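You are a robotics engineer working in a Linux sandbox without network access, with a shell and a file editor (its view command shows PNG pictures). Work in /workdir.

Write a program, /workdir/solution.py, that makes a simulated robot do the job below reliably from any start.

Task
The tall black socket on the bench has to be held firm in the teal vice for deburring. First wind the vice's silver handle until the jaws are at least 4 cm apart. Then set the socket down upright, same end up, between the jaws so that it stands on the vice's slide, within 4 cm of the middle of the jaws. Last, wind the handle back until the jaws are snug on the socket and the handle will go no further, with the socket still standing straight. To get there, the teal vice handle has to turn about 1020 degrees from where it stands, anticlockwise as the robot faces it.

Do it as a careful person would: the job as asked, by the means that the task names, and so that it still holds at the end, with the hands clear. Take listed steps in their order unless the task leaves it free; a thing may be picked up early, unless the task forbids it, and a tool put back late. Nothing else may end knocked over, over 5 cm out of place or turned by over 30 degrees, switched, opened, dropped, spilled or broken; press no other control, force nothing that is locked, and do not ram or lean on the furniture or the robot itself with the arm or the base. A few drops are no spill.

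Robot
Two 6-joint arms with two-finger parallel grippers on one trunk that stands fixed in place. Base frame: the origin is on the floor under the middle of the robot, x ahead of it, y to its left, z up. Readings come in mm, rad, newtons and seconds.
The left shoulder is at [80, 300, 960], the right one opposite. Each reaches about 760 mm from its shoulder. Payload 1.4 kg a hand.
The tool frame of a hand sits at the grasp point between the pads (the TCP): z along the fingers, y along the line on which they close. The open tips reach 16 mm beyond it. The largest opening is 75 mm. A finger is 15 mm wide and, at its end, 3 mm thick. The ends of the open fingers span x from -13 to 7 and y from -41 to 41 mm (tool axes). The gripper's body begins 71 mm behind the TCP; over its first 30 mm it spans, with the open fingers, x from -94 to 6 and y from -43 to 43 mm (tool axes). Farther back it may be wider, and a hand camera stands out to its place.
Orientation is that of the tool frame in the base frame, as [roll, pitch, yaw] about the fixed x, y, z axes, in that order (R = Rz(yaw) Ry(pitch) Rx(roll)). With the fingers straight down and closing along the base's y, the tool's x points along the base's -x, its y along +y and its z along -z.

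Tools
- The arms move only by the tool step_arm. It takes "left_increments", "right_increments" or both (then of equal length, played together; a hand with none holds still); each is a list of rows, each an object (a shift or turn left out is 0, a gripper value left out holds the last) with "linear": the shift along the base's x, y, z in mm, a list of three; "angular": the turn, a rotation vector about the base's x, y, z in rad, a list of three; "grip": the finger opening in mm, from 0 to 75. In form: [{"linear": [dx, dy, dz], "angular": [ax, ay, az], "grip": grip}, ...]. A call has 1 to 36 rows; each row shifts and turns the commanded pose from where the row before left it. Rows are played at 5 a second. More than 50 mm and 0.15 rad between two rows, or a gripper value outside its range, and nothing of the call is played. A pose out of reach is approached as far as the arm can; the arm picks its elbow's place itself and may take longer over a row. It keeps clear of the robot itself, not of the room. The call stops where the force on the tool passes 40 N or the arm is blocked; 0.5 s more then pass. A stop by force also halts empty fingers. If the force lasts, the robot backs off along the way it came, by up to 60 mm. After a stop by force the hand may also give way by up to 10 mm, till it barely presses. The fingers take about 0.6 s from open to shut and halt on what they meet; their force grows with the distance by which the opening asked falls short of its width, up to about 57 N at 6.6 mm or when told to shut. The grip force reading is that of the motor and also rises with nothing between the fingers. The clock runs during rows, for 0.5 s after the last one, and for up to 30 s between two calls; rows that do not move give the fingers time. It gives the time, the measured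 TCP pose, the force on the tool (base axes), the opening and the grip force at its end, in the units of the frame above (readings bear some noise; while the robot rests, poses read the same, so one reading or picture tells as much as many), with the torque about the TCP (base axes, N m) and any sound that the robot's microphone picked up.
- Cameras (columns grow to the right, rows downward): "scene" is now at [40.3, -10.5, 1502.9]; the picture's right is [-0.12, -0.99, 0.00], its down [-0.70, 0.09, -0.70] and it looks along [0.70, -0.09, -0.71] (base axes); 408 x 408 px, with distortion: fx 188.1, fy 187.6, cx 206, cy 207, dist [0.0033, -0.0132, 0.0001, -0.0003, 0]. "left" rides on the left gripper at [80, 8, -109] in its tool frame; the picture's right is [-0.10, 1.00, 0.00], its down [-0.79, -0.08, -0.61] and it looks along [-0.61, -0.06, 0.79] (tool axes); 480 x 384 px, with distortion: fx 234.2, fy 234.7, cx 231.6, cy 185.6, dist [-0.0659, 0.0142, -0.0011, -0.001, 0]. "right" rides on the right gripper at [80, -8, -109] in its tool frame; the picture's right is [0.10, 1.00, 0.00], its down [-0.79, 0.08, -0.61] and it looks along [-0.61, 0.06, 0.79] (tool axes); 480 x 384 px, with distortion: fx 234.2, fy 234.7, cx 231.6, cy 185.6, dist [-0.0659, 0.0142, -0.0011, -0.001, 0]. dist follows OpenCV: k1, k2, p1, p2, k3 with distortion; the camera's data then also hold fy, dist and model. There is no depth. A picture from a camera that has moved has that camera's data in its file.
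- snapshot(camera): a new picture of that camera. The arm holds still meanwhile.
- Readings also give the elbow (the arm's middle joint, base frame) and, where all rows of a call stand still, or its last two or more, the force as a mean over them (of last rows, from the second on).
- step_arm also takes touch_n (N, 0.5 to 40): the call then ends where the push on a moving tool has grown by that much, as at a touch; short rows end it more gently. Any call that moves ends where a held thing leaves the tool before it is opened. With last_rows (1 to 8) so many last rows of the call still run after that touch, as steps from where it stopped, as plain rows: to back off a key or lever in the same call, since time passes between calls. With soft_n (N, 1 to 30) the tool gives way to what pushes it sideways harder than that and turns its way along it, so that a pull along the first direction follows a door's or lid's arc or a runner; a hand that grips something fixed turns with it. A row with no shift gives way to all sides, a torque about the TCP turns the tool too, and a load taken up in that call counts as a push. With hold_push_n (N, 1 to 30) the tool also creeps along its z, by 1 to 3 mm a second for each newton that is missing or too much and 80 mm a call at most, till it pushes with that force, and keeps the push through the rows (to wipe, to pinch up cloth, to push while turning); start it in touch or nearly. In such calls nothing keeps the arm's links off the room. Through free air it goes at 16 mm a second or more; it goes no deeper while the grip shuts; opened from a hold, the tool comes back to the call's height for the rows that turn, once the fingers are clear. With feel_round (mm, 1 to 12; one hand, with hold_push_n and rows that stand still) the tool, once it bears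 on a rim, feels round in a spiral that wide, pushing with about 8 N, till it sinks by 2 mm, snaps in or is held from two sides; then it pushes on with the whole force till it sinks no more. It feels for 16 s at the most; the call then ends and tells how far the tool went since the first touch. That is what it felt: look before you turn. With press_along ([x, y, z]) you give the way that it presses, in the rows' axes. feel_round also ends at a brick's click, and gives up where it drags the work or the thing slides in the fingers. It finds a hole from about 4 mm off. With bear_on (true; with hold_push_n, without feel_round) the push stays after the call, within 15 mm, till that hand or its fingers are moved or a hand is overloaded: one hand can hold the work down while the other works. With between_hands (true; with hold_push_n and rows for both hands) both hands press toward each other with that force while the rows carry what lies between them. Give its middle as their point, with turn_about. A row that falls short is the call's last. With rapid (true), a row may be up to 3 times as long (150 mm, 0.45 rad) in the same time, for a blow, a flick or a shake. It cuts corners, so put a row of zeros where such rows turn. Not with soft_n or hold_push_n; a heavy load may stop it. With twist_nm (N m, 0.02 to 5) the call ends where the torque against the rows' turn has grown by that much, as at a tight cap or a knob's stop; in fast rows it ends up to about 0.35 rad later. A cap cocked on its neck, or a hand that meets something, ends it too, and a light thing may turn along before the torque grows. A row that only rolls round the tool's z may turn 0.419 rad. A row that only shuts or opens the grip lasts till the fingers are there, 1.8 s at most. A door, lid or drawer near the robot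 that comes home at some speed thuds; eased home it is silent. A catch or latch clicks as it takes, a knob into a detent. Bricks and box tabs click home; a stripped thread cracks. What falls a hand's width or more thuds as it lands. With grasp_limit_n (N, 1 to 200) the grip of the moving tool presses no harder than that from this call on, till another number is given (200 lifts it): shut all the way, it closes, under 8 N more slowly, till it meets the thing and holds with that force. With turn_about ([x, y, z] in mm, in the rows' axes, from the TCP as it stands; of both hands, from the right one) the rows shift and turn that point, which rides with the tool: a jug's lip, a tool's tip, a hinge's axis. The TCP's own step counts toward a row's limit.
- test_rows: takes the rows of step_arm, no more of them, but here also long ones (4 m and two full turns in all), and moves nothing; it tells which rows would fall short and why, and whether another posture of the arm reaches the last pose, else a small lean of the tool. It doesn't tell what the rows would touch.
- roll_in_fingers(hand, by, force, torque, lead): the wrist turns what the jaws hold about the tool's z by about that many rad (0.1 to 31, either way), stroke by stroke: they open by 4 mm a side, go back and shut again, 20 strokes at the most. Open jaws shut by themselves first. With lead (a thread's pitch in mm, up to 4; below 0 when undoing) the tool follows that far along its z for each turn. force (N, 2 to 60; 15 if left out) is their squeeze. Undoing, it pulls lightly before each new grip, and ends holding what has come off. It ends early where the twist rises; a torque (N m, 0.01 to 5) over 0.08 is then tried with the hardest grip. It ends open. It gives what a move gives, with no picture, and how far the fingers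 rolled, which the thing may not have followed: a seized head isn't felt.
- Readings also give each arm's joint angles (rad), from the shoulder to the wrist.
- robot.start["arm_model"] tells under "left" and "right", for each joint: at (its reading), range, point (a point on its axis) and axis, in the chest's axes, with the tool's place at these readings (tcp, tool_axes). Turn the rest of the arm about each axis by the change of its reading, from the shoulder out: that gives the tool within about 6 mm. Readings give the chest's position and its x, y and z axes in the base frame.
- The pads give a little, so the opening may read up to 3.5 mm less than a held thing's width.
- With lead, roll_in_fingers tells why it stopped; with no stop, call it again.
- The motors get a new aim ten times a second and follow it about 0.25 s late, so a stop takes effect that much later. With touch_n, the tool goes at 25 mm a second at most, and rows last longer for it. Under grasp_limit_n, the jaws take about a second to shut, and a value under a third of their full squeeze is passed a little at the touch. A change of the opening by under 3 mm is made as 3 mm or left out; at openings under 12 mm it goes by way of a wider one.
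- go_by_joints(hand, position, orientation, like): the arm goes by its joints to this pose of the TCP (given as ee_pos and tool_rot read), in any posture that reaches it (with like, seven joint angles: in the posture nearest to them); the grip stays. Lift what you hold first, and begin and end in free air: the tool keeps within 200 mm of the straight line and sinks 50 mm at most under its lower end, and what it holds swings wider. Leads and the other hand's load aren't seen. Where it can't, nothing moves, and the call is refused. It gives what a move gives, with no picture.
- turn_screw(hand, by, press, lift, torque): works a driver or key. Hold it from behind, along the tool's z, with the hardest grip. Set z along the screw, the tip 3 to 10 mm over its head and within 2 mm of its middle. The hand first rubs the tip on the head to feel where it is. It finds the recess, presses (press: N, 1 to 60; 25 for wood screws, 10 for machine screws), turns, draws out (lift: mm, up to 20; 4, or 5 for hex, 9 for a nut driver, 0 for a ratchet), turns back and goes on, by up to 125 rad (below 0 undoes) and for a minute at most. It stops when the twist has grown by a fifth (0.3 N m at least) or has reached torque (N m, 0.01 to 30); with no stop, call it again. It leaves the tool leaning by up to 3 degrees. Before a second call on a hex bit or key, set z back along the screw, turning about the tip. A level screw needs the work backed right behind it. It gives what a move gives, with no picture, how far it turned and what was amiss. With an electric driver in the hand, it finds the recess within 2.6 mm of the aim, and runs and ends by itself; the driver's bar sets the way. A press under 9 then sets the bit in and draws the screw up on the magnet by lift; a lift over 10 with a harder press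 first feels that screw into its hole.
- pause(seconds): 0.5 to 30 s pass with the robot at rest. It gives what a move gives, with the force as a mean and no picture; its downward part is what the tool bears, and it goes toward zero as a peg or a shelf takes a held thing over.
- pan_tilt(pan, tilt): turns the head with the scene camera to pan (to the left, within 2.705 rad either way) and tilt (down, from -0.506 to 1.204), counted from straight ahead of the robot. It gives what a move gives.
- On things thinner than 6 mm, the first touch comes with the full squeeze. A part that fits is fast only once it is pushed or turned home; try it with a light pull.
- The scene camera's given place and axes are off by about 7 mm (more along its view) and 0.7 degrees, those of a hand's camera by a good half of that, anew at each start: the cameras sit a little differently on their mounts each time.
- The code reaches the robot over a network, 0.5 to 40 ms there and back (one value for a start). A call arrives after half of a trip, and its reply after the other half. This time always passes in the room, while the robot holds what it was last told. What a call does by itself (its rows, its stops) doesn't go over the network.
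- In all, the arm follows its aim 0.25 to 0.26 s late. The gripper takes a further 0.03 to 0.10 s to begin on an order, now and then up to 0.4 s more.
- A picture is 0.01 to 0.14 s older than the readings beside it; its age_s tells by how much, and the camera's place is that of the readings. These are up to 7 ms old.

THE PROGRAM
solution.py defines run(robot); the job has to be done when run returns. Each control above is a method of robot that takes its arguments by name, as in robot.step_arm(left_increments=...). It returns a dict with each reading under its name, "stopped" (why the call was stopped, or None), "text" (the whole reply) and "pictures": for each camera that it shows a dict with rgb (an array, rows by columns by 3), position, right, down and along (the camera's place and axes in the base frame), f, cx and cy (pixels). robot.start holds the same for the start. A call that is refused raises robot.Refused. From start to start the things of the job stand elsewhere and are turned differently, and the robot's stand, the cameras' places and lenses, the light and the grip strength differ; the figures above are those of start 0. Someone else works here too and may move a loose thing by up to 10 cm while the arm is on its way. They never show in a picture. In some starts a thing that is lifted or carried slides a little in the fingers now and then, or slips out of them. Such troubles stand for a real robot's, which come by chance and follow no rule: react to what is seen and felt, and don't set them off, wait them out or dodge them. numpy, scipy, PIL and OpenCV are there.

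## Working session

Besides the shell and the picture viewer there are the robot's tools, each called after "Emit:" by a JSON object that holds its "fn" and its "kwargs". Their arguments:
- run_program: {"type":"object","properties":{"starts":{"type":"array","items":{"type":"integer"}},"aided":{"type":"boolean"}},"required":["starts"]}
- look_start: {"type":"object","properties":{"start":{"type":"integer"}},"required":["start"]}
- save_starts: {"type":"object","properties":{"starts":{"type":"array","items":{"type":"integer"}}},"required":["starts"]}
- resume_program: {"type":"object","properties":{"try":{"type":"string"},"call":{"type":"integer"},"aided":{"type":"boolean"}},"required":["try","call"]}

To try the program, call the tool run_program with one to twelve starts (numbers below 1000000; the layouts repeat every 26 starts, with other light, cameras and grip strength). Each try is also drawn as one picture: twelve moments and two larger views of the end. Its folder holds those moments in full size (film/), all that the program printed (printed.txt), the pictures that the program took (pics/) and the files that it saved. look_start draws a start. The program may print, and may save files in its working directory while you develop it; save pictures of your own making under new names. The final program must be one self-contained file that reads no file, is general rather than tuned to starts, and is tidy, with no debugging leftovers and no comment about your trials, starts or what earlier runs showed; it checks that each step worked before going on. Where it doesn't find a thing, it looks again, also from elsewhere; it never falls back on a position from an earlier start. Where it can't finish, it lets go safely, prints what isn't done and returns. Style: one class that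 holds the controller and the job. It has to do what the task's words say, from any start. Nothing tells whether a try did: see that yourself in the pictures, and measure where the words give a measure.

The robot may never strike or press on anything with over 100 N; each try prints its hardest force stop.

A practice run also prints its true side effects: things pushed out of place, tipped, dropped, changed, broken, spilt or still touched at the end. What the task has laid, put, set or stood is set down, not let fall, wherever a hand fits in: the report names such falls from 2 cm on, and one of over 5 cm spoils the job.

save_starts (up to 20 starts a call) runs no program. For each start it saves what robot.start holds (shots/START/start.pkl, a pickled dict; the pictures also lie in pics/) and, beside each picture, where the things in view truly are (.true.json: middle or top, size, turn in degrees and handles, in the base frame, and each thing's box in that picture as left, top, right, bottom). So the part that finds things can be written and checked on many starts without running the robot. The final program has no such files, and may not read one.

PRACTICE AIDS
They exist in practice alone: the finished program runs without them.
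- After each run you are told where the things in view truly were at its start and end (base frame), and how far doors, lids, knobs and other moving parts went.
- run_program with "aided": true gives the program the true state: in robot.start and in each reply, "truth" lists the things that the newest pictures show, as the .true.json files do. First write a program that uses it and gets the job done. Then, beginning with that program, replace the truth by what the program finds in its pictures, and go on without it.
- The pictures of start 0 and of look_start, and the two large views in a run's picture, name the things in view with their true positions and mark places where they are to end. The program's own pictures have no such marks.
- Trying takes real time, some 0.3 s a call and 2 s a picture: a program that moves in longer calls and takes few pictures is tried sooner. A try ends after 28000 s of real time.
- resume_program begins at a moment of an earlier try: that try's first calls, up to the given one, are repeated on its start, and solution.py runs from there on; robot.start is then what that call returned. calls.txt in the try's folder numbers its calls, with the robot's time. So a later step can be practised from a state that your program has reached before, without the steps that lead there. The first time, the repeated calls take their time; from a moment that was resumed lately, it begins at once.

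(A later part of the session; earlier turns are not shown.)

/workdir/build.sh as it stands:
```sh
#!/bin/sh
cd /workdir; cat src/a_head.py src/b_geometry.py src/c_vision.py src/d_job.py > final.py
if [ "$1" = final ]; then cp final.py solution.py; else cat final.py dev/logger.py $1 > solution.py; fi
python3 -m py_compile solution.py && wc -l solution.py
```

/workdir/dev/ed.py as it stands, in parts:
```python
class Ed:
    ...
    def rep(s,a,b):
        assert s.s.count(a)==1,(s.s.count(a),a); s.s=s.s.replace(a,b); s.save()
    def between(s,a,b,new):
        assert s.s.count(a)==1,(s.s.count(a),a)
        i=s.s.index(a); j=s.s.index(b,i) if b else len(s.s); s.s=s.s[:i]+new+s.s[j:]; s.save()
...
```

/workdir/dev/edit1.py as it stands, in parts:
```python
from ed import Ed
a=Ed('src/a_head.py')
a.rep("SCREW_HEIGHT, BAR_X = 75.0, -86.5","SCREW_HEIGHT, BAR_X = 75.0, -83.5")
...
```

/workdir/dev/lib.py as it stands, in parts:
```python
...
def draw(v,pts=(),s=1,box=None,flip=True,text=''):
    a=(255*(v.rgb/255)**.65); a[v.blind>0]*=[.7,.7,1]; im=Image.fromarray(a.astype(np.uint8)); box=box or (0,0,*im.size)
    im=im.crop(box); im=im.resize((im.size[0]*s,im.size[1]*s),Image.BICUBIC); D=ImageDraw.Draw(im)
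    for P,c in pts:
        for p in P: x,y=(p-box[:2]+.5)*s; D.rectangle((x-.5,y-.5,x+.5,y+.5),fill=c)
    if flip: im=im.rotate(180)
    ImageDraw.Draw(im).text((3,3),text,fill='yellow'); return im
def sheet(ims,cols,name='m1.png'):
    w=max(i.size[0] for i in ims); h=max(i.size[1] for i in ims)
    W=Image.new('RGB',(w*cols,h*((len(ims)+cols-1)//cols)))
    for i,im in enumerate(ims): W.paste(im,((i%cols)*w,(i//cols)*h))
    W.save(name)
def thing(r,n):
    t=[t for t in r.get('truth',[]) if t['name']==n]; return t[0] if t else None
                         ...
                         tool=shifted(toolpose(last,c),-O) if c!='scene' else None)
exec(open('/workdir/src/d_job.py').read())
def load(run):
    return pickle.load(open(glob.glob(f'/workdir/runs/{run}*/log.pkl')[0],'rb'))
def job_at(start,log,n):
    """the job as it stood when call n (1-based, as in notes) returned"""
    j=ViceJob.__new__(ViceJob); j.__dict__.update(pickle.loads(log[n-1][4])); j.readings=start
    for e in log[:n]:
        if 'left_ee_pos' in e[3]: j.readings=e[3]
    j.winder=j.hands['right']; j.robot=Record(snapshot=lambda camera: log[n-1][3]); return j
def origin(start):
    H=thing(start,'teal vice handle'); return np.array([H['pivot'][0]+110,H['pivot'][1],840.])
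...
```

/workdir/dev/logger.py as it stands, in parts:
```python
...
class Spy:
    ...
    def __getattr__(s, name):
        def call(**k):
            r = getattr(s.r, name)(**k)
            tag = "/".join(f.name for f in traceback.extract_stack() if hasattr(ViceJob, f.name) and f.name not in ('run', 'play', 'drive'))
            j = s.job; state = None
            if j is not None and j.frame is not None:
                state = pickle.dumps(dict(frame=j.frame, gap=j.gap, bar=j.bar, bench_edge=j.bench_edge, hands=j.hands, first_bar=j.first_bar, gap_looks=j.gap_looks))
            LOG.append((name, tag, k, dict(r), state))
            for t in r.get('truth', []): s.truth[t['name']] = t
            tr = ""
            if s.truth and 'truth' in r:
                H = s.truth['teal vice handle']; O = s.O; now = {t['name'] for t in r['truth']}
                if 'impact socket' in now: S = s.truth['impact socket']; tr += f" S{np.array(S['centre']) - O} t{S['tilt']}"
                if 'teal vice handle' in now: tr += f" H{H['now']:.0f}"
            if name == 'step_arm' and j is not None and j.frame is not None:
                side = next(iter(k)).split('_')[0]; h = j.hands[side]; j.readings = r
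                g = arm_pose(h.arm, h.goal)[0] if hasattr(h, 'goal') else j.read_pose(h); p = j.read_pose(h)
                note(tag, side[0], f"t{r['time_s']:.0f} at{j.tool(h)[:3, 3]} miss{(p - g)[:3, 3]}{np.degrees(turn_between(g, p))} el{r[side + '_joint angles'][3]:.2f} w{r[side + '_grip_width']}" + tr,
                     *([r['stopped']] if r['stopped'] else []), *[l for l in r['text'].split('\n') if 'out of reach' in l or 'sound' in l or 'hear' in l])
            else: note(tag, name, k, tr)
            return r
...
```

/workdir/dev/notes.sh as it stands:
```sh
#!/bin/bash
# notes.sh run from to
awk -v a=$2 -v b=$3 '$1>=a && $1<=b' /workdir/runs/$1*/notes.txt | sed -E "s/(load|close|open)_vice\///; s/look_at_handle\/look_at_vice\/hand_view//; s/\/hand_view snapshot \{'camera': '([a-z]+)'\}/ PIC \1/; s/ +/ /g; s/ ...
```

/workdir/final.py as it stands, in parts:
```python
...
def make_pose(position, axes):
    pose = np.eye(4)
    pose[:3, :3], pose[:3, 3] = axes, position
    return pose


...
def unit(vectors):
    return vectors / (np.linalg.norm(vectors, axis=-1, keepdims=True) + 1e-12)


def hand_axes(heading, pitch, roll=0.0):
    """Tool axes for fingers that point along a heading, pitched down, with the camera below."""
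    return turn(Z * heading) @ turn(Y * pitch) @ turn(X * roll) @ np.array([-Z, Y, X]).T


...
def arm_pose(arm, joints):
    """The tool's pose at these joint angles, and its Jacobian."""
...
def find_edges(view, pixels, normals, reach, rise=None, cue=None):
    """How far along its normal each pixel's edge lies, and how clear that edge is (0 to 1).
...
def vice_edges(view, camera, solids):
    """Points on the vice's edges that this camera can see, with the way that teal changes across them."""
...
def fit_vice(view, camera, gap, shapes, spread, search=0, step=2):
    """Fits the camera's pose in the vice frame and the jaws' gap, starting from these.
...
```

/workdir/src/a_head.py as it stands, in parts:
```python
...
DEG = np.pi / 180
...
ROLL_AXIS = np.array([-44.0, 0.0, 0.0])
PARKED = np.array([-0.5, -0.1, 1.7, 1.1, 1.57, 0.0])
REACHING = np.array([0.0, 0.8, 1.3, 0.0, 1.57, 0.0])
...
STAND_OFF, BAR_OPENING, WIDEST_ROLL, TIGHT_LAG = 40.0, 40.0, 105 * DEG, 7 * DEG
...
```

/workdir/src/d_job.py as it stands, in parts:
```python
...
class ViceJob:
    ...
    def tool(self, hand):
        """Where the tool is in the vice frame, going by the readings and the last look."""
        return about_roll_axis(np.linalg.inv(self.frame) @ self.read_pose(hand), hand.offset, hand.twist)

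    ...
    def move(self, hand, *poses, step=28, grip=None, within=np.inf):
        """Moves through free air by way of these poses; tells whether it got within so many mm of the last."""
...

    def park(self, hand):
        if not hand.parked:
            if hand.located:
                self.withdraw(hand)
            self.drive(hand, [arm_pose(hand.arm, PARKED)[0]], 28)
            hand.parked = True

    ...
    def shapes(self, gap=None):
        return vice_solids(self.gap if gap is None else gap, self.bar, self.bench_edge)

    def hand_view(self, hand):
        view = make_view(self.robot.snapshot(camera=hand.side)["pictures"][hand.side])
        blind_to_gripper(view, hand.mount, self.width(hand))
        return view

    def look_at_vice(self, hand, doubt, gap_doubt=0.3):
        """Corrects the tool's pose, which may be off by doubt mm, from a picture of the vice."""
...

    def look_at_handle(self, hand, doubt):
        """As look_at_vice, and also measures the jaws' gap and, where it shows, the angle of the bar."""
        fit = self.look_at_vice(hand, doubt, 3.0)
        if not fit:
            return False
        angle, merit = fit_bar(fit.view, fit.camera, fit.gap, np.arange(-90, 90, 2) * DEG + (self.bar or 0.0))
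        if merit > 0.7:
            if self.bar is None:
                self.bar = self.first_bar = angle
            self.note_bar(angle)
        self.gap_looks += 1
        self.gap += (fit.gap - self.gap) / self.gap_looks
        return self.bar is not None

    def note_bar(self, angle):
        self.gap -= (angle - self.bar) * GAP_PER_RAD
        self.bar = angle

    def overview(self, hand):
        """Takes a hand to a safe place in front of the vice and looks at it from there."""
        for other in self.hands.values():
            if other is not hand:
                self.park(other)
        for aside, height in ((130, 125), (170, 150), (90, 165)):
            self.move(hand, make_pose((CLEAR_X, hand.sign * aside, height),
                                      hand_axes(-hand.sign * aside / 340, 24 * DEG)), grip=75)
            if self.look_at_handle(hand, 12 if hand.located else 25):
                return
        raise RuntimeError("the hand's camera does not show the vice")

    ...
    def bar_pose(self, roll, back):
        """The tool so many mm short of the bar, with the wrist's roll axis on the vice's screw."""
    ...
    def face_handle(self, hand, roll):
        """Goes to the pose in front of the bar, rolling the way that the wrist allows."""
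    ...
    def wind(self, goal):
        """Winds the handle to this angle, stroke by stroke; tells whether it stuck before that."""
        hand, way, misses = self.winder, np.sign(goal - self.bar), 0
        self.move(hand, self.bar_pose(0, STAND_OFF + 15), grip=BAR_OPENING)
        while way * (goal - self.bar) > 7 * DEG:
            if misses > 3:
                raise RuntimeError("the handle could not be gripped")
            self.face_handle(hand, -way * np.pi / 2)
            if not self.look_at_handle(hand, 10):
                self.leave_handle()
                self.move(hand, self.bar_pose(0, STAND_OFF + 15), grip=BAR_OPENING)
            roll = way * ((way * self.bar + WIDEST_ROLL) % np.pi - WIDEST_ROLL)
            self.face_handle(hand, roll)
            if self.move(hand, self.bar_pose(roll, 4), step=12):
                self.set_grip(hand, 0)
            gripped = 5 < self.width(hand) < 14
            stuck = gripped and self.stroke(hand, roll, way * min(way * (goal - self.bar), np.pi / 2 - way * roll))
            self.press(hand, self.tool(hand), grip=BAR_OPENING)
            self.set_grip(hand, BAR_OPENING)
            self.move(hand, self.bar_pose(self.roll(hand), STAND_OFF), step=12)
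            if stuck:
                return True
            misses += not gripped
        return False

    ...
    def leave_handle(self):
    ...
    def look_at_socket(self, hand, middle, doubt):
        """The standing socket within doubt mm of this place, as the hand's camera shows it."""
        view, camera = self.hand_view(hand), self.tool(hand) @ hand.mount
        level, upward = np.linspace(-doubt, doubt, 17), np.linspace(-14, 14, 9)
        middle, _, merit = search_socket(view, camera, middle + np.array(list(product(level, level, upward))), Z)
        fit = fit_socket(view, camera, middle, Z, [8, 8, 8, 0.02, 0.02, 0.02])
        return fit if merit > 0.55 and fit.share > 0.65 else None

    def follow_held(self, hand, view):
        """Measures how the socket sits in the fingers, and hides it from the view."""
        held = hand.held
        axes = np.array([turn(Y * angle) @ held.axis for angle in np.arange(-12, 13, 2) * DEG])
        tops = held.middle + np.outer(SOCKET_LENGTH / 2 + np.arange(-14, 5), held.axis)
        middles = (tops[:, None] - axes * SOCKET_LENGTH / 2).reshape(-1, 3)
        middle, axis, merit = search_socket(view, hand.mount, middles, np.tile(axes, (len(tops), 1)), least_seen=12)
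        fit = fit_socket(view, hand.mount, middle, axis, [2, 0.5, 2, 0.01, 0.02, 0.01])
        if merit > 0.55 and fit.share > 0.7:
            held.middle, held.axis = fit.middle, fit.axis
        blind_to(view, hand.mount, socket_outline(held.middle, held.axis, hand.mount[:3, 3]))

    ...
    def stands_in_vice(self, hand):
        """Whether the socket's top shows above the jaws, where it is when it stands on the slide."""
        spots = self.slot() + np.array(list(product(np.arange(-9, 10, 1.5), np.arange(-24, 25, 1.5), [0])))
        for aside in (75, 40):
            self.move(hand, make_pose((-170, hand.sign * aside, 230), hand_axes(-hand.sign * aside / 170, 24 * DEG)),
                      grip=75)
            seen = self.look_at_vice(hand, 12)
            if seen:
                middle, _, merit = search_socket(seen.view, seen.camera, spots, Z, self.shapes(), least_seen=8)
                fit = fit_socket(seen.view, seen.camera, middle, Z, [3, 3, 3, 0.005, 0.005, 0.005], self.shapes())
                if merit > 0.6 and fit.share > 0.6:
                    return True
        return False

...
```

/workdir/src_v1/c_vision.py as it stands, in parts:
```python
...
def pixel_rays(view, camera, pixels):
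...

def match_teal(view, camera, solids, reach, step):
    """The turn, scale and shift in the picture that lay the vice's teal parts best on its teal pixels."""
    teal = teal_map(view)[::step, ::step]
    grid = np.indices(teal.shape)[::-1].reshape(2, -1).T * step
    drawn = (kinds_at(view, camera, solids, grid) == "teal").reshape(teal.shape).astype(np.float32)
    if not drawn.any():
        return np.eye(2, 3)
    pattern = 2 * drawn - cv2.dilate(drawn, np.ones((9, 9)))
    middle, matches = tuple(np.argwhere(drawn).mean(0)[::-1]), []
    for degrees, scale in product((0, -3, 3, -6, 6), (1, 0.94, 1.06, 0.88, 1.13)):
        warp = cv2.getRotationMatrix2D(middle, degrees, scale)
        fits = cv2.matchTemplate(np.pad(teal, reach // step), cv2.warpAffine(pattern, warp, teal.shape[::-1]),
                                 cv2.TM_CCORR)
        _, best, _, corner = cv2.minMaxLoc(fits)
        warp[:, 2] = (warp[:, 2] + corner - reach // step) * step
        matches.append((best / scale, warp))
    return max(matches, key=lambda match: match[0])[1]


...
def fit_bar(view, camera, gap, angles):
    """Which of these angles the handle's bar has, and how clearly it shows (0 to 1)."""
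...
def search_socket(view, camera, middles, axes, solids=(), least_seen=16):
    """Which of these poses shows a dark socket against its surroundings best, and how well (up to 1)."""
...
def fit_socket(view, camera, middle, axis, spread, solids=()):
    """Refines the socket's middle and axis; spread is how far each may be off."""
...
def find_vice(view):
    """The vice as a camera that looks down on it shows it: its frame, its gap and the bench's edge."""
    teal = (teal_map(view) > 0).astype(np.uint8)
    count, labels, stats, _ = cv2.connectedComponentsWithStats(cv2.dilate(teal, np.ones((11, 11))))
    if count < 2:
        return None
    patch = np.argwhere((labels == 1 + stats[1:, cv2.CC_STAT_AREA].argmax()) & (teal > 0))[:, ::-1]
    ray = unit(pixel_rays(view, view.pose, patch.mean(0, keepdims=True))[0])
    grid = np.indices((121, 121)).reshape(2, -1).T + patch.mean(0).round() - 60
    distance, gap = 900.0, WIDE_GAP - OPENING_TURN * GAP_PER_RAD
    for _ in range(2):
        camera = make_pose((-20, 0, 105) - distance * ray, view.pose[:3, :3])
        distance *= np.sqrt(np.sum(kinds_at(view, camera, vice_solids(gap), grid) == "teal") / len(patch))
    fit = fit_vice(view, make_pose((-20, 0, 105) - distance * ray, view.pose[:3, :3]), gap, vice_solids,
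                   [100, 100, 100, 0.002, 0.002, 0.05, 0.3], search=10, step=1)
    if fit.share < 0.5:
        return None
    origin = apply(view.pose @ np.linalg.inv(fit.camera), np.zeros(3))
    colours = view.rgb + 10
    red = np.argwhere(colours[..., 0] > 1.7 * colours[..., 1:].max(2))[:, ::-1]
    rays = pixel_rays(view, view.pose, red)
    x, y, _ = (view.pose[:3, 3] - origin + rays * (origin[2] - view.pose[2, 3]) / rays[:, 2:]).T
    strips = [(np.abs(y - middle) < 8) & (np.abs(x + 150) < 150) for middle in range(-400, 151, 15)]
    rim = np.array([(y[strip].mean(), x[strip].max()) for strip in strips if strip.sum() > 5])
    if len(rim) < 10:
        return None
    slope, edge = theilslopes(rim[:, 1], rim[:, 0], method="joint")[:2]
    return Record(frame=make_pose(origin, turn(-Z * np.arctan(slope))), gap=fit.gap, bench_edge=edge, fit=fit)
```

View /workdir/m1.png

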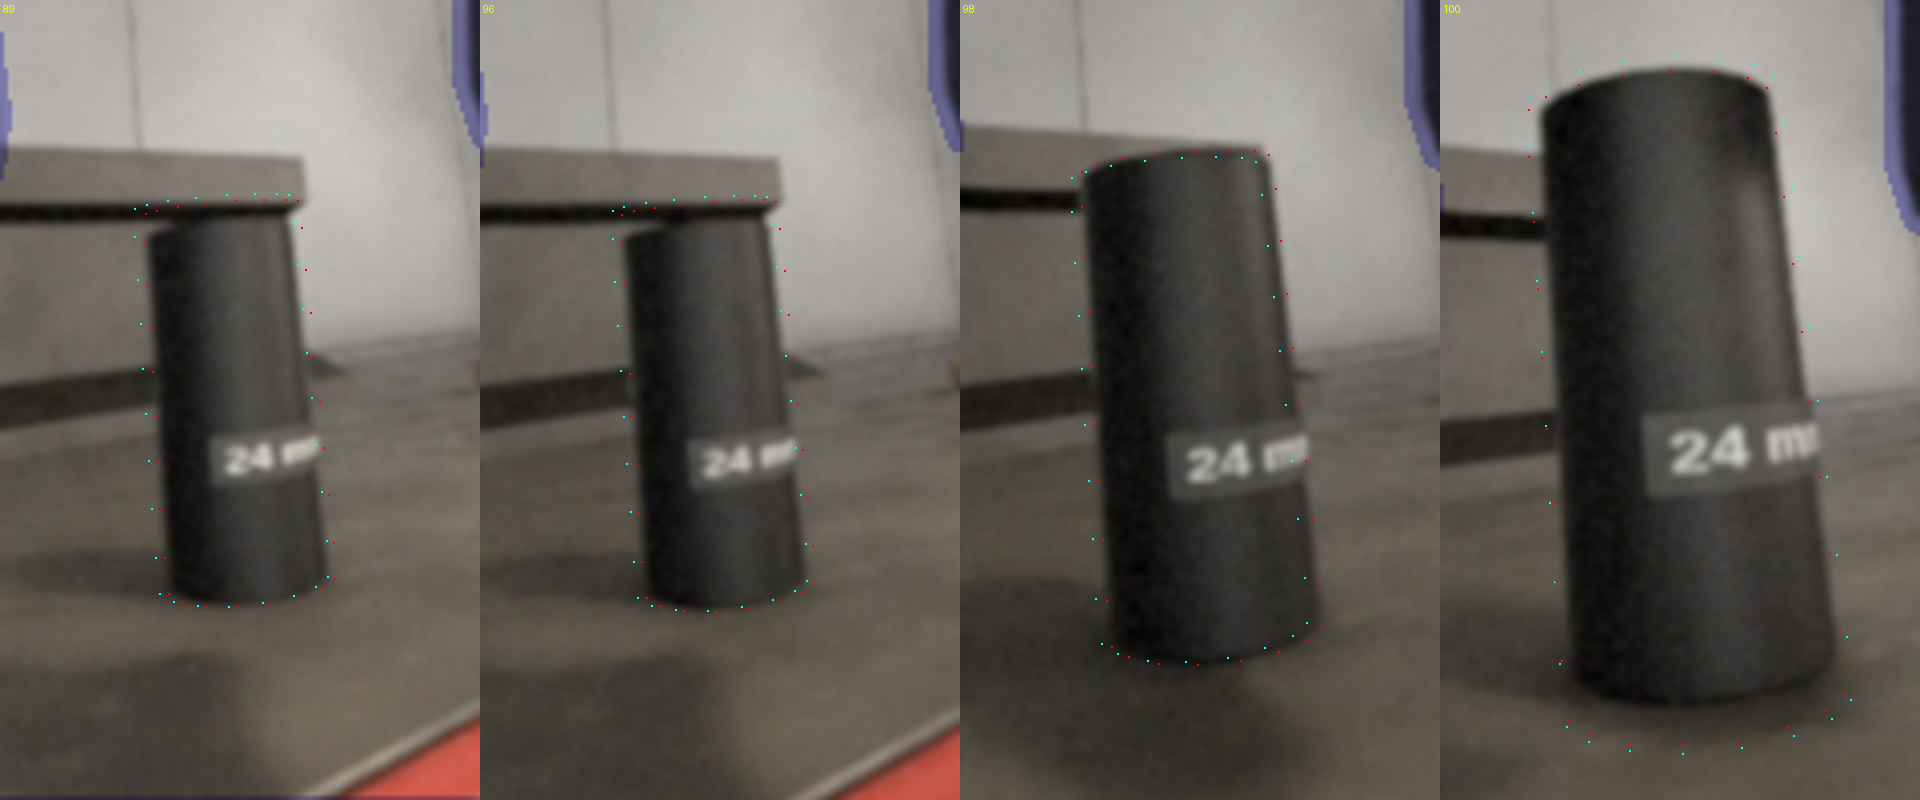

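```bash
cd /workdir && cat > dev/edit3.py <<'EOF'
from ed import Ed
a=Ed('src/a_head.py')
a.rep("PARKED = np.array([-0.5, -0.1, 1.7, 1.1, 1.57, 0.0])","PARKING = np.array([[0.0, -0.55, 2.0, 1.15, 1.57, 0.0], [-0.5, -0.55, 2.0, 1.15, 1.57, 0.0]])")
c=Ed('src/c_vision.py')
c.rep('''def match_teal(''','''def red_pixels(view):
    """Where the picture shows the bench's red edge."""
    return view.rgb[..., 0] + 10 > 1.7 * (view.rgb[..., 1:].max(2) + 10)


def match_teal(''')
c.rep('''    colours = view.rgb + 10
    red = np.argwhere(colours[..., 0] > 1.7 * colours[..., 1:].max(2))[:, ::-1]
    rays = pixel_rays(view, view.pose, red)
''','''    rays = pixel_rays(view, view.pose, np.argwhere(red_pixels(view))[:, ::-1])
''')
d=Ed('src/d_job.py')
d.rep("[arm_pose(hand.arm, PARKED)[0]]","[arm_pose(hand.arm, joints)[0] for joints in PARKING]")
d.rep('''    def park(self, hand):
''','''    def park(self, hand):
        """Tucks an arm in, and only then swings it outward, clear of the shelves and of the other arm."""
''')
d.between("    def look_at_handle(","    def note_bar",'''    def look_at_jaws(self, hand, doubt):
        """As look_at_vice, and also refines the gap between the jaws."""
        fit = self.look_at_vice(hand, doubt, 3.0)
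        if fit:
            self.gap_looks += 1
            self.gap += (fit.gap - self.gap) / self.gap_looks
        return fit

''')
d.between("            if self.look_at_handle(hand, 12","        raise RuntimeError(\"the hand's camera",'''            fit = self.look_at_jaws(hand, 12 if hand.located else 25)
            if fit:
                angle, merit = fit_bar(fit.view, fit.camera, fit.gap, np.arange(-90, 90, 2) * DEG + (self.bar or 0.0))
                if merit > 0.75:
                    if self.bar is None:
                        self.bar = self.first_bar = angle
                    self.note_bar(angle)
                    return
''')
d.rep('"""Takes a hand to a safe place in front of the vice and looks at it from there."""','"""Takes a hand to a safe place in front of the vice, and from there measures the vice and its bar."""')
d.rep("the hand's camera does not show the vice","the hand's camera does not show the vice and its handle")
d.between("        hand, way, misses = self.winder","            roll = way *",'''        hand, way, misses, gripped = self.winder, np.sign(goal - self.bar), 0, True
        self.move(hand, self.bar_pose(0, STAND_OFF + 15), grip=BAR_OPENING)
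        while way * (goal - self.bar) > 7 * DEG:
            if misses > 3:
                raise RuntimeError("the handle could not be gripped")
            self.face_handle(hand, -way * np.pi / 2)
            if not self.look_at_jaws(hand, 10) or not gripped:
                self.leave_handle()
                self.move(hand, self.bar_pose(0, STAND_OFF + 15), grip=BAR_OPENING)
''')
d.between("        level, upward = np.linspace(-doubt","    def follow_held",'''        view.blind |= cv2.dilate(red_pixels(view).astype(np.uint8), np.ones((11, 11)))
        level, upward = np.linspace(-doubt, doubt, 17), np.linspace(-14, 14, 9)
        middle, _, merit = search_socket(view, camera, middle + np.array(list(product(level, level, upward))), Z)
        fit = max((fit_socket(view, camera, middle + farther * unit(middle - camera[:3, 3]), Z, [8] * 3 + [0.02] * 3)
                   for farther in (0, 8, -8, 16, 28)), key=lambda one: one.share)
        return fit if merit > 0.5 and fit.share > 0.65 else None

''')
d.rep("make_pose((-170, hand.sign * aside, 230), hand_axes(-hand.sign * aside / 170, 24 * DEG))","make_pose((-165, hand.sign * aside, 215), hand_axes(-hand.sign * aside / 150, 32 * DEG))")
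d.rep("for aside in (75, 40):","for aside in (60, 30):")
l=Ed('dev/logger.py')
l.rep("or 'hear' in l]","or 'hear' in l or 'leant' in l or 'left the' in l]")
EOF
cd dev && python3 edit3.py && cd .. && sed -i 's/look_at_handle/look_at_jaws/' dev/notes.sh && cat > dev/v9.py <<'EOF'
from lib import *
for run in sorted(glob.glob('runs/'+sys.argv[1]+'*')):
    run=run[5:]; start,log=pickle.load(open(f'runs/{run}/log.pkl','rb')); out=[]
    for n,(name,tag,k,r,st) in enumerate(log,1):
        if name=='snapshot' and 'look_at_socket' in tag and len(out)<8:
            j=job_at(start,log,n); h=j.hands[k['camera']]; S=np.array(thing(r,'impact socket')['centre'])-origin(start)
            t=time.time(); f=j.look_at_socket(h,S,22); out.append(f'{n}:{(f.middle-S).round()} {f.share:.2f}' if f else f'{n}:FAIL')
    print(run,*out,f'{time.time()-t:.1f}s')
EOF
python3 dev/v9.py 012; grep -h -A6 "stands_in_vice/look" runs/012*/notes.txt | grep -v "overview\|park\|fit_bar" | sed -E 's/ +/ /g; s/.*(load|close)_vice.*\}//' | cut -c1-100 | head -90
```

```text
012_start0 90:[ 3. -1. -0.] 0.97 92:[3. 0. 1.] 0.94 94:[3. 1. 2.] 0.97 112:[7. 1. 3.] 0.94 114:[7. 1. 4.] 0.88 116:[ 7. -0.  5.] 0.97 0.2s
012_start10 92:[ 4. -7.  3.] 0.88 94:[ 4. -8.  3.] 0.97 96:[ 3. -8.  2.] 1.00 0.2s
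012_start11 89:[1. 2. 1.] 0.78 96:[-2.  2.  6.] 0.69 98:[1. 1. 2.] 0.97 100:[-0.  3.  3.] 0.94 107:[-4.  3.  6.] 0.72 114:[-0.  0.  6.] 0.72 121:[-1.  2.  6.] 0.72 128:[1. 2. 7.] 0.72 0.2s
012_start12 90:[ 7. -3.  5.] 0.81 92:[5. 0. 6.] 0.75 94:[5. 1. 7.] 0.97 0.2s
012_start23 89:[3. 3. 0.] 0.97 91:[2. 5. 1.] 0.94 93:[2. 7. 1.] 0.91 0.2s
012_start3 90:[ 4. -0.  2.] 1.00 92:[4. 1. 2.] 1.00 94:[4. 3. 3.] 1.00 96:[4. 3. 4.] 0.97 107:[4. 0. 2.] 0.97 109:[5. 2. 3.] 0.97 111:[5. 2. 4.] 0.94 0.2s
012_start4 92:[-4. -7.  2.] 0.96 94:[-3. -8.  3.] 0.94 96:[-3. -7.  3.] 1.00 103:[-0. -8.  2.] 1.00 105:[-0. -8.  3.] 0.97 107:[-1. -7.  4.] 1.00 114:[-0. -7.  2.] 0.96 116:[-0. -8.  3.] 0.97 0.2s
012_start5 91:[ 2. -4.  2.] 0.91 93:[ 2. -3.  2.] 0.84 95:[ 2. -3.  2.] 0.91 0.2s
012_start6 89:[4. 0. 0.] 0.97 91:[ 5. -0.  1.] 1.00 93:[ 4. -0.  1.] 0.97 0.2s
012_start7 89:[4. 0. 1.] 0.97 91:[4. 1. 2.] 0.97 93:[3. 2. 3.] 1.00 0.2s
 S[-28. 2. 134.] t0 H2789
140 fit_vice share 0.51 n387 d[ 1.5 -4.2 2. ][-0.8 -0.1 0.1] gap 49.3>49.4
140 fit_vice share 0.59 n386 d[ 3.1 -4.5 6.2][-0.4 0.8 0. ] gap 49.3>49.4
140 fit_vice share 0.51 n387 d[ 1.5 -4.2 2. ][-0.8 -0.1 0.1] gap 49.3>49.4
141 load_vice/stands_in_vice/move l t258 at[-170.4 39.2 229.1] miss[-0.4 -0.8 -0.9][-0.1 0.3 -0.1] e
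 S[-28. 2. 134.] t0 H2789
142 fit_vice share 0.70 n390 d[ 3.2 -4.7 5.3][-0.7 1.1 -0.1] gap 49.3>49.4
142 fit_vice share 0.70 n391 d[ 3.2 -4.7 5.3][-0.7 1.1 -0.1] gap 49.3>49.4
142 fit_vice share 0.70 n390 d[ 3.2 -4.7 5.3][-0.7 1.1 -0.1] gap 49.3>49.4
142 search_socket [-32.2 3. 134.5] 0.99
142 fit_socket [-32.1 2.3 132.7] [-0. 0. 90.] 1.00
--
 S[-18. 2. 134.] t0 H1925
228 fit_vice share 0.62 n368 d[-0.4 4.8 6.3][0. 1.5 0.3] gap 35.1>35.1
228 fit_vice share 0.62 n366 d[-0.3 4.8 6.4][0. 1.5 0.3] gap 35.1>35.1
228 fit_vice share 0.62 n368 d[-0.4 4.8 6.3][0. 1.5 0.3] gap 35.1>35.1
228 search_socket [-25. -1.5 134.5] 0.98
228 fit_socket [-25.2 -1.3 132.3] [-0. 0. 90.] 1.00
--
 S[-30. -3. 134.] t0 H2789
118 fit_vice share 0.63 n353 d[ 3.4 -1.2 9.4][-0.4 0.5 0.3] gap 49.1>49.2
118 fit_vice share 0.62 n365 d[ 1.8 -1.2 4.7][-0. -0.4 0.2] gap 49.1>49.2
118 fit_vice share 0.63 n353 d[ 3.4 -1.2 9.4][-0.4 0.5 0.3] gap 49.1>49.2
118 search_socket [-33.6 -4.5 134.5] 1.00
118 fit_socket [-33.4 -4.9 132.5] [ 0. -0. 90.] 1.00
--
 S[-30. -2. 134.] t0 H2789
116 fit_vice share 0.53 n387 d[ 0.7 -1. 0.3][-1. -0.3 -0.3] gap 49.0>49.1
116 fit_vice share 0.59 n378 d[ 2.9 -1.5 6.3][-0.2 0.9 -0.4] gap 49.0>49.0
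116 fit_vice share 0.53 n387 d[ 0.7 -1. 0.3][-1. -0.3 -0.3] gap 49.0>49.1
117 load_vice/stands_in_vice/move l t224 at[-169.9 40.4 226.4] miss[ 0.1 0.4 -3.6][0.1 0.1 0.1] el1.
 S[-30. -2. 134.] t0 H2789
118 fit_vice share 0.68 n396 d[1.5 1.4 5.9][-0.1 1.1 -0.5] gap 49.0>49.0
118 fit_vice share 0.68 n396 d[1.5 1.4 5.9][-0.1 1.1 -0.5] gap 49.0>49.0
118 fit_vice share 0.68 n396 d[1.5 1.4 5.9][-0.1 1.1 -0.5] gap 49.0>49.0
118 search_socket [-35. -3. 134.5] 1.00
118 fit_socket [-34.6 -1.9 132.7] [-0. 0. 90.] 0.90
--
 S[-18. -3. 134.] t0 H1926
204 fit_vice share 0.66 n366 d[-3.8 6. 2.2][-0.7 0.3 -1.1] gap 35.0>35.1
204 fit_vice share 0.67 n366 d[-3.6 6.1 3. ][-0.8 0.4 -1. ] gap 35.0>35.1
204 fit_vice share 0.66 n366 d[-3.8 6. 2.2][-0.7 0.3 -1.1] gap 35.0>35.1
204 search_socket [-19. -3. 134.5] 0.98
204 fit_socket [-18.7 -3.7 132.4] [-0. -0. 90.] 1.00
--
 S[-24. 2. 134.] t0 H2789
117 fit_vice share 0.59 n402 d[-1.8 7.3 4.7][-0.1 0.7 -0.1] gap 49.8>49.8
117 fit_vice share 0.59 n402 d[-1.7 7.3 4.6][-0.1 0.7 -0.1] gap 49.8>49.8
117 fit_vice share 0.59 n402 d[-1.8 7.3 4.7][-0.1 0.7 -0.1] gap 49.8>49.8
118 load_vice/stands_in_vice/move r t214 at[-170.1 -38.2 230.2] miss[-0. 1.8 0.2][ 0. -0.1 -0. ] el1
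 S[-24. 2. 134.] t0 H2789
119 fit_vice share 0.68 n424 d[ -6.5 7.5 -14.5][ 0.9 -3.2 -0.7] gap 49.8>49.9
119 fit_vice share 0.67 n425 d[ -6.5 7.6 -14.6][ 0.9 -3.2 -0.7] gap 49.8>49.9
119 fit_vice share 0.68 n424 d[ -6.5 7.5 -14.5][ 0.9 -3.2 -0.7] gap 49.8>49.9
119 search_socket [-20.4 3. 134.5] 1.00
119 fit_socket [-20.7 2.3 134.3] [-0. -0. 90.] 1.00
--
 S[-18. 2. 134.] t0 H1926
202 fit_vice share 0.63 n377 d[-3.2 6.8 1.6][ 0.4 0.7 -0.5] gap 35.2>35.2
202 fit_vice share 0.63 n376 d[-3.3 6.7 1.3][ 0.4 0.6 -0.5] gap 35.2>35.2
202 fit_vice share 0.63 n377 d[-3.2 6.8 1.6][ 0.4 0.7 -0.5] gap 35.2>35.2
202 search_socket [-23.6 -1.5 134.5] 1.00
202 fit_socket [-23.3 -1.1 132.7] [-0. -0. 90.] 1.00
--
 S[-25. 2. 134.] t0 H2788
133 fit_vice share 0.56 n379 d[0.4 2.6 4.5][-0.1 0.5 -0. ] gap 49.7>49.7
133 fit_vice share 0.60 n377 d[0.9 2.7 5.9][-0.2 0.8 -0. ] gap 49.7>49.7
133 fit_vice share 0.56 n379 d[0.4 2.6 4.5][-0.1 0.5 -0. ] gap 49.7>49.7
133 search_socket [-26.3 0. 134.5] 1.00
133 fit_socket [-26.4 0.6 132.4] [-0. -0. 90.] 1.00
--
 S[-18. 2. 134.] t0 H1925
216 fit_vice share 0.68 n368 d[-6.4 3. 4.6][ 0.1 1.3 -1. ] gap 35.2>35.2
216 fit_vice share 0.68 n368 d[-6.4 3. 4.5][ 0.1 1.3 -1. ] gap 35.2>35.2
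216 fit_vice share 0.68 n368 d[-6.4 3. 4.6][ 0.1 1.3 -1. ] gap 35.2>35.2
216 search_socket [-20.6 0. 134.5] 0.98
216 fit_socket [-20.4 0.1 132.2] [-0. -0. 90.] 1.00
--
 S[-26. -3. 134.] t0 H2789
117 fit_vice share 0.62 n373 d[ 2.4 -2.1 6.3][0.2 1.6 0.1] gap 49.2>49.2
117 fit_vice share 0.62 n373 d[ 2.4 -2.1 6.4][0.2 1.6 0.1] gap 49.2>49.2
117 fit_vice share 0.62 n373 d[ 2.4 -2.1 6.3][0.2 1.6 0.1] gap 49.2>49.2
117 search_socket [-35.1 3. 134.5] 0.55
117 fit_socket [-35.1 2.4 132.8] [-0. 0. 90.] 0.60
118 load_vice/stands_in_vice/move l t224 at[-170.4 40.7 232.8] miss[-0.4 0.7 2.8][-0.2 -0.2 0. ] el2
 S[-26. -3. 134.] t0 H2789
119 fit_vice share 0.60 n377 d[ 0.2 3. -0.8][ 0. -0.4 -0. ] gap 49.2>49.2
119 fit_vice share 0.61 n373 d[ 0.3 3. -0.6][ 0.1 -0.4 -0. ] gap 49.2>49.2
119 fit_vice share 0.60 n377 d[ 0.2 3. -0.8][ 0. -0.4 -0. ] gap 49.2>49.2
119 search_socket [-33.6 -1.5 134.5] 0.99
```

```bash
cd /workdir && dev/notes.sh 012_start3 94 108 170; cat > dev/v10.py <<'EOF'
from lib import *
ims=[]
for a in sys.argv[2:]:
    run,n=a.split(':'); n=int(n); start,log=pickle.load(open(f'runs/{run}/log.pkl','rb'))
    j=job_at(start,log,n); h=j.hands[log[n-1][2]['camera']]; view=j.hand_view(h)
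    if h.held: j.follow_held(h,view)
    f=max((fit_vice(view,j.tool(h)@h.mount,j.gap,j.shapes,[12]*3+[.048]*3+[.3],s) for s in (0,48)),key=lambda f:f.share)
    e=vice_edges(view,f.camera,j.shapes(f.gap)); off,w=find_edges(view,e.pixels,e.normals,2,e.rise,view.teal); ok=(abs(off)<1)&(w>.3)
    lo=np.maximum(e.pixels.min(0)-10,0).astype(int); hi=(e.pixels.max(0)+10).astype(int)
    ims.append(draw(view,[(e.pixels[ok],'yellow'),(e.pixels[~ok],'red')],s=int(sys.argv[1]),box=(*lo,*hi),text=f'{a} {f.share:.2f}'))
sheet(ims,min(3,len(ims)))
EOF
python3 dev/v10.py 4 012_start0:140 012_start0:228 012_start23:117 012_start23:119 012_start5:117 012_start12:118
```

```text
 94 pick/look_at_socket PIC right S[-33. -220. 37.] t0 H2788
 94 search_socket [-31.6 -218. 39.5] 0.94
 94 fit_socket [-29.2 -217.3 40.4] [-0.1 0.9 89.1] 1.00
 95 pick/move r t182 at[-32.4 -218.6 71. ] miss[0.7 -0.5 0.7][-0. 0.1 -0.1] el1.93 w74.6 S[-33. -220. 37.] t0 H2788
 96 pick/look_at_socket PIC right S[-33. -220. 37.] t0 H2788
 96 search_socket [-32.9 -217.3 40.4] 0.92
 96 fit_socket [-29.3 -217.1 40.5] [-0.2 0.8 89.2] 0.97
 97 pick/set_grip r t183 at[-32.3 -218.4 70.6] miss[0.8 -0.3 0.3][-0.1 0. -0.1] el1.93 w33.3 S[-33. -220. 38.] t1 H2788
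 98 pick/press r t185 at[-31.5 -218.4 72. ] miss[0.8 -0. 1.4][-0. 0. -0.] el1.93 w33.3 S[-33. -220. 38.] t1 H2788
 99 pick/carry/move r t186 at[-21.3 -213.4 126.7] miss[11.2 4.3 30.8][1. -5. 0.3] el1.87 w0.0 S[-36. -219. 37.] t0 H2788 stopped in row 5 (right hand): the held thing lef
100 free_hand/move r t188 at[-23.1 -211.5 156.8] miss[-1.7 1.9 0.1][0.1 -0.1 0.1] el1.81 w0.0 S[-36. -219. 37.] t0 H2788
101 find_socket/park/withdraw/move r t190 at[-231.9 -253.4 160.2] miss[-1.9 1.1 3.4][0.2 -0.5 0.1] el2.62 w0.0 S[-36. -219. 37.] t0 H2788
102 find_socket/park r t193 at[-311.2 -469.3 194.5] miss[-2.2 -1.7 -2.6][0.3 0.7 0.1] el1.70 w0.0 S[-36. -219. 37.] t0 H2788
103 find_socket/scene_view snapshot {'camera': 'scene'} S[-36. -219. 37.] t0 H2788
103 search_socket [-34.5 -220. 37.5] 0.87
103 plan right 24 None
104 overview/move r t197 at[-229.2 -129.6 123.7] miss[0.8 0.3 -1.3][-0. 0.2 -0.3] el2.47 w74.9 S[-36. -219. 37.] t0 H2788
105 overview/look_at_handle/look_at_vice PIC right S[-36. -219. 37.] t0 H2788
105 fit_vice share 0.85 n262 d[0.7 -0.4 0.8][0.1 0.2 0. ] gap 49.9>48.0
105 fit_bar -1259 0.87
105 plan right 24 None
106 pick/move r t200 at[-122.8 -237.1 91.4] miss[-0.9 0.3 -1.5][0. 0.2 -0.1] el2.32 w74.9 S[-36. -219. 37.] t0 H2788
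107 pick/look_at_socket PIC right S[-36. -219. 37.] t0 H2788
107 search_socket [-34.5 -220. 37.5] 0.88
107 fit_socket [-31.9 -218.8 38.9] [0. 0.6 89.4] 0.97
108 pick/move r t202 at[-70.7 -225.5 79. ] miss[-0.6 1. -0.3][-0.1 0.1 -0. ] el2.11 w74.9 S[-36. -219. 37.] t0 H2788
```

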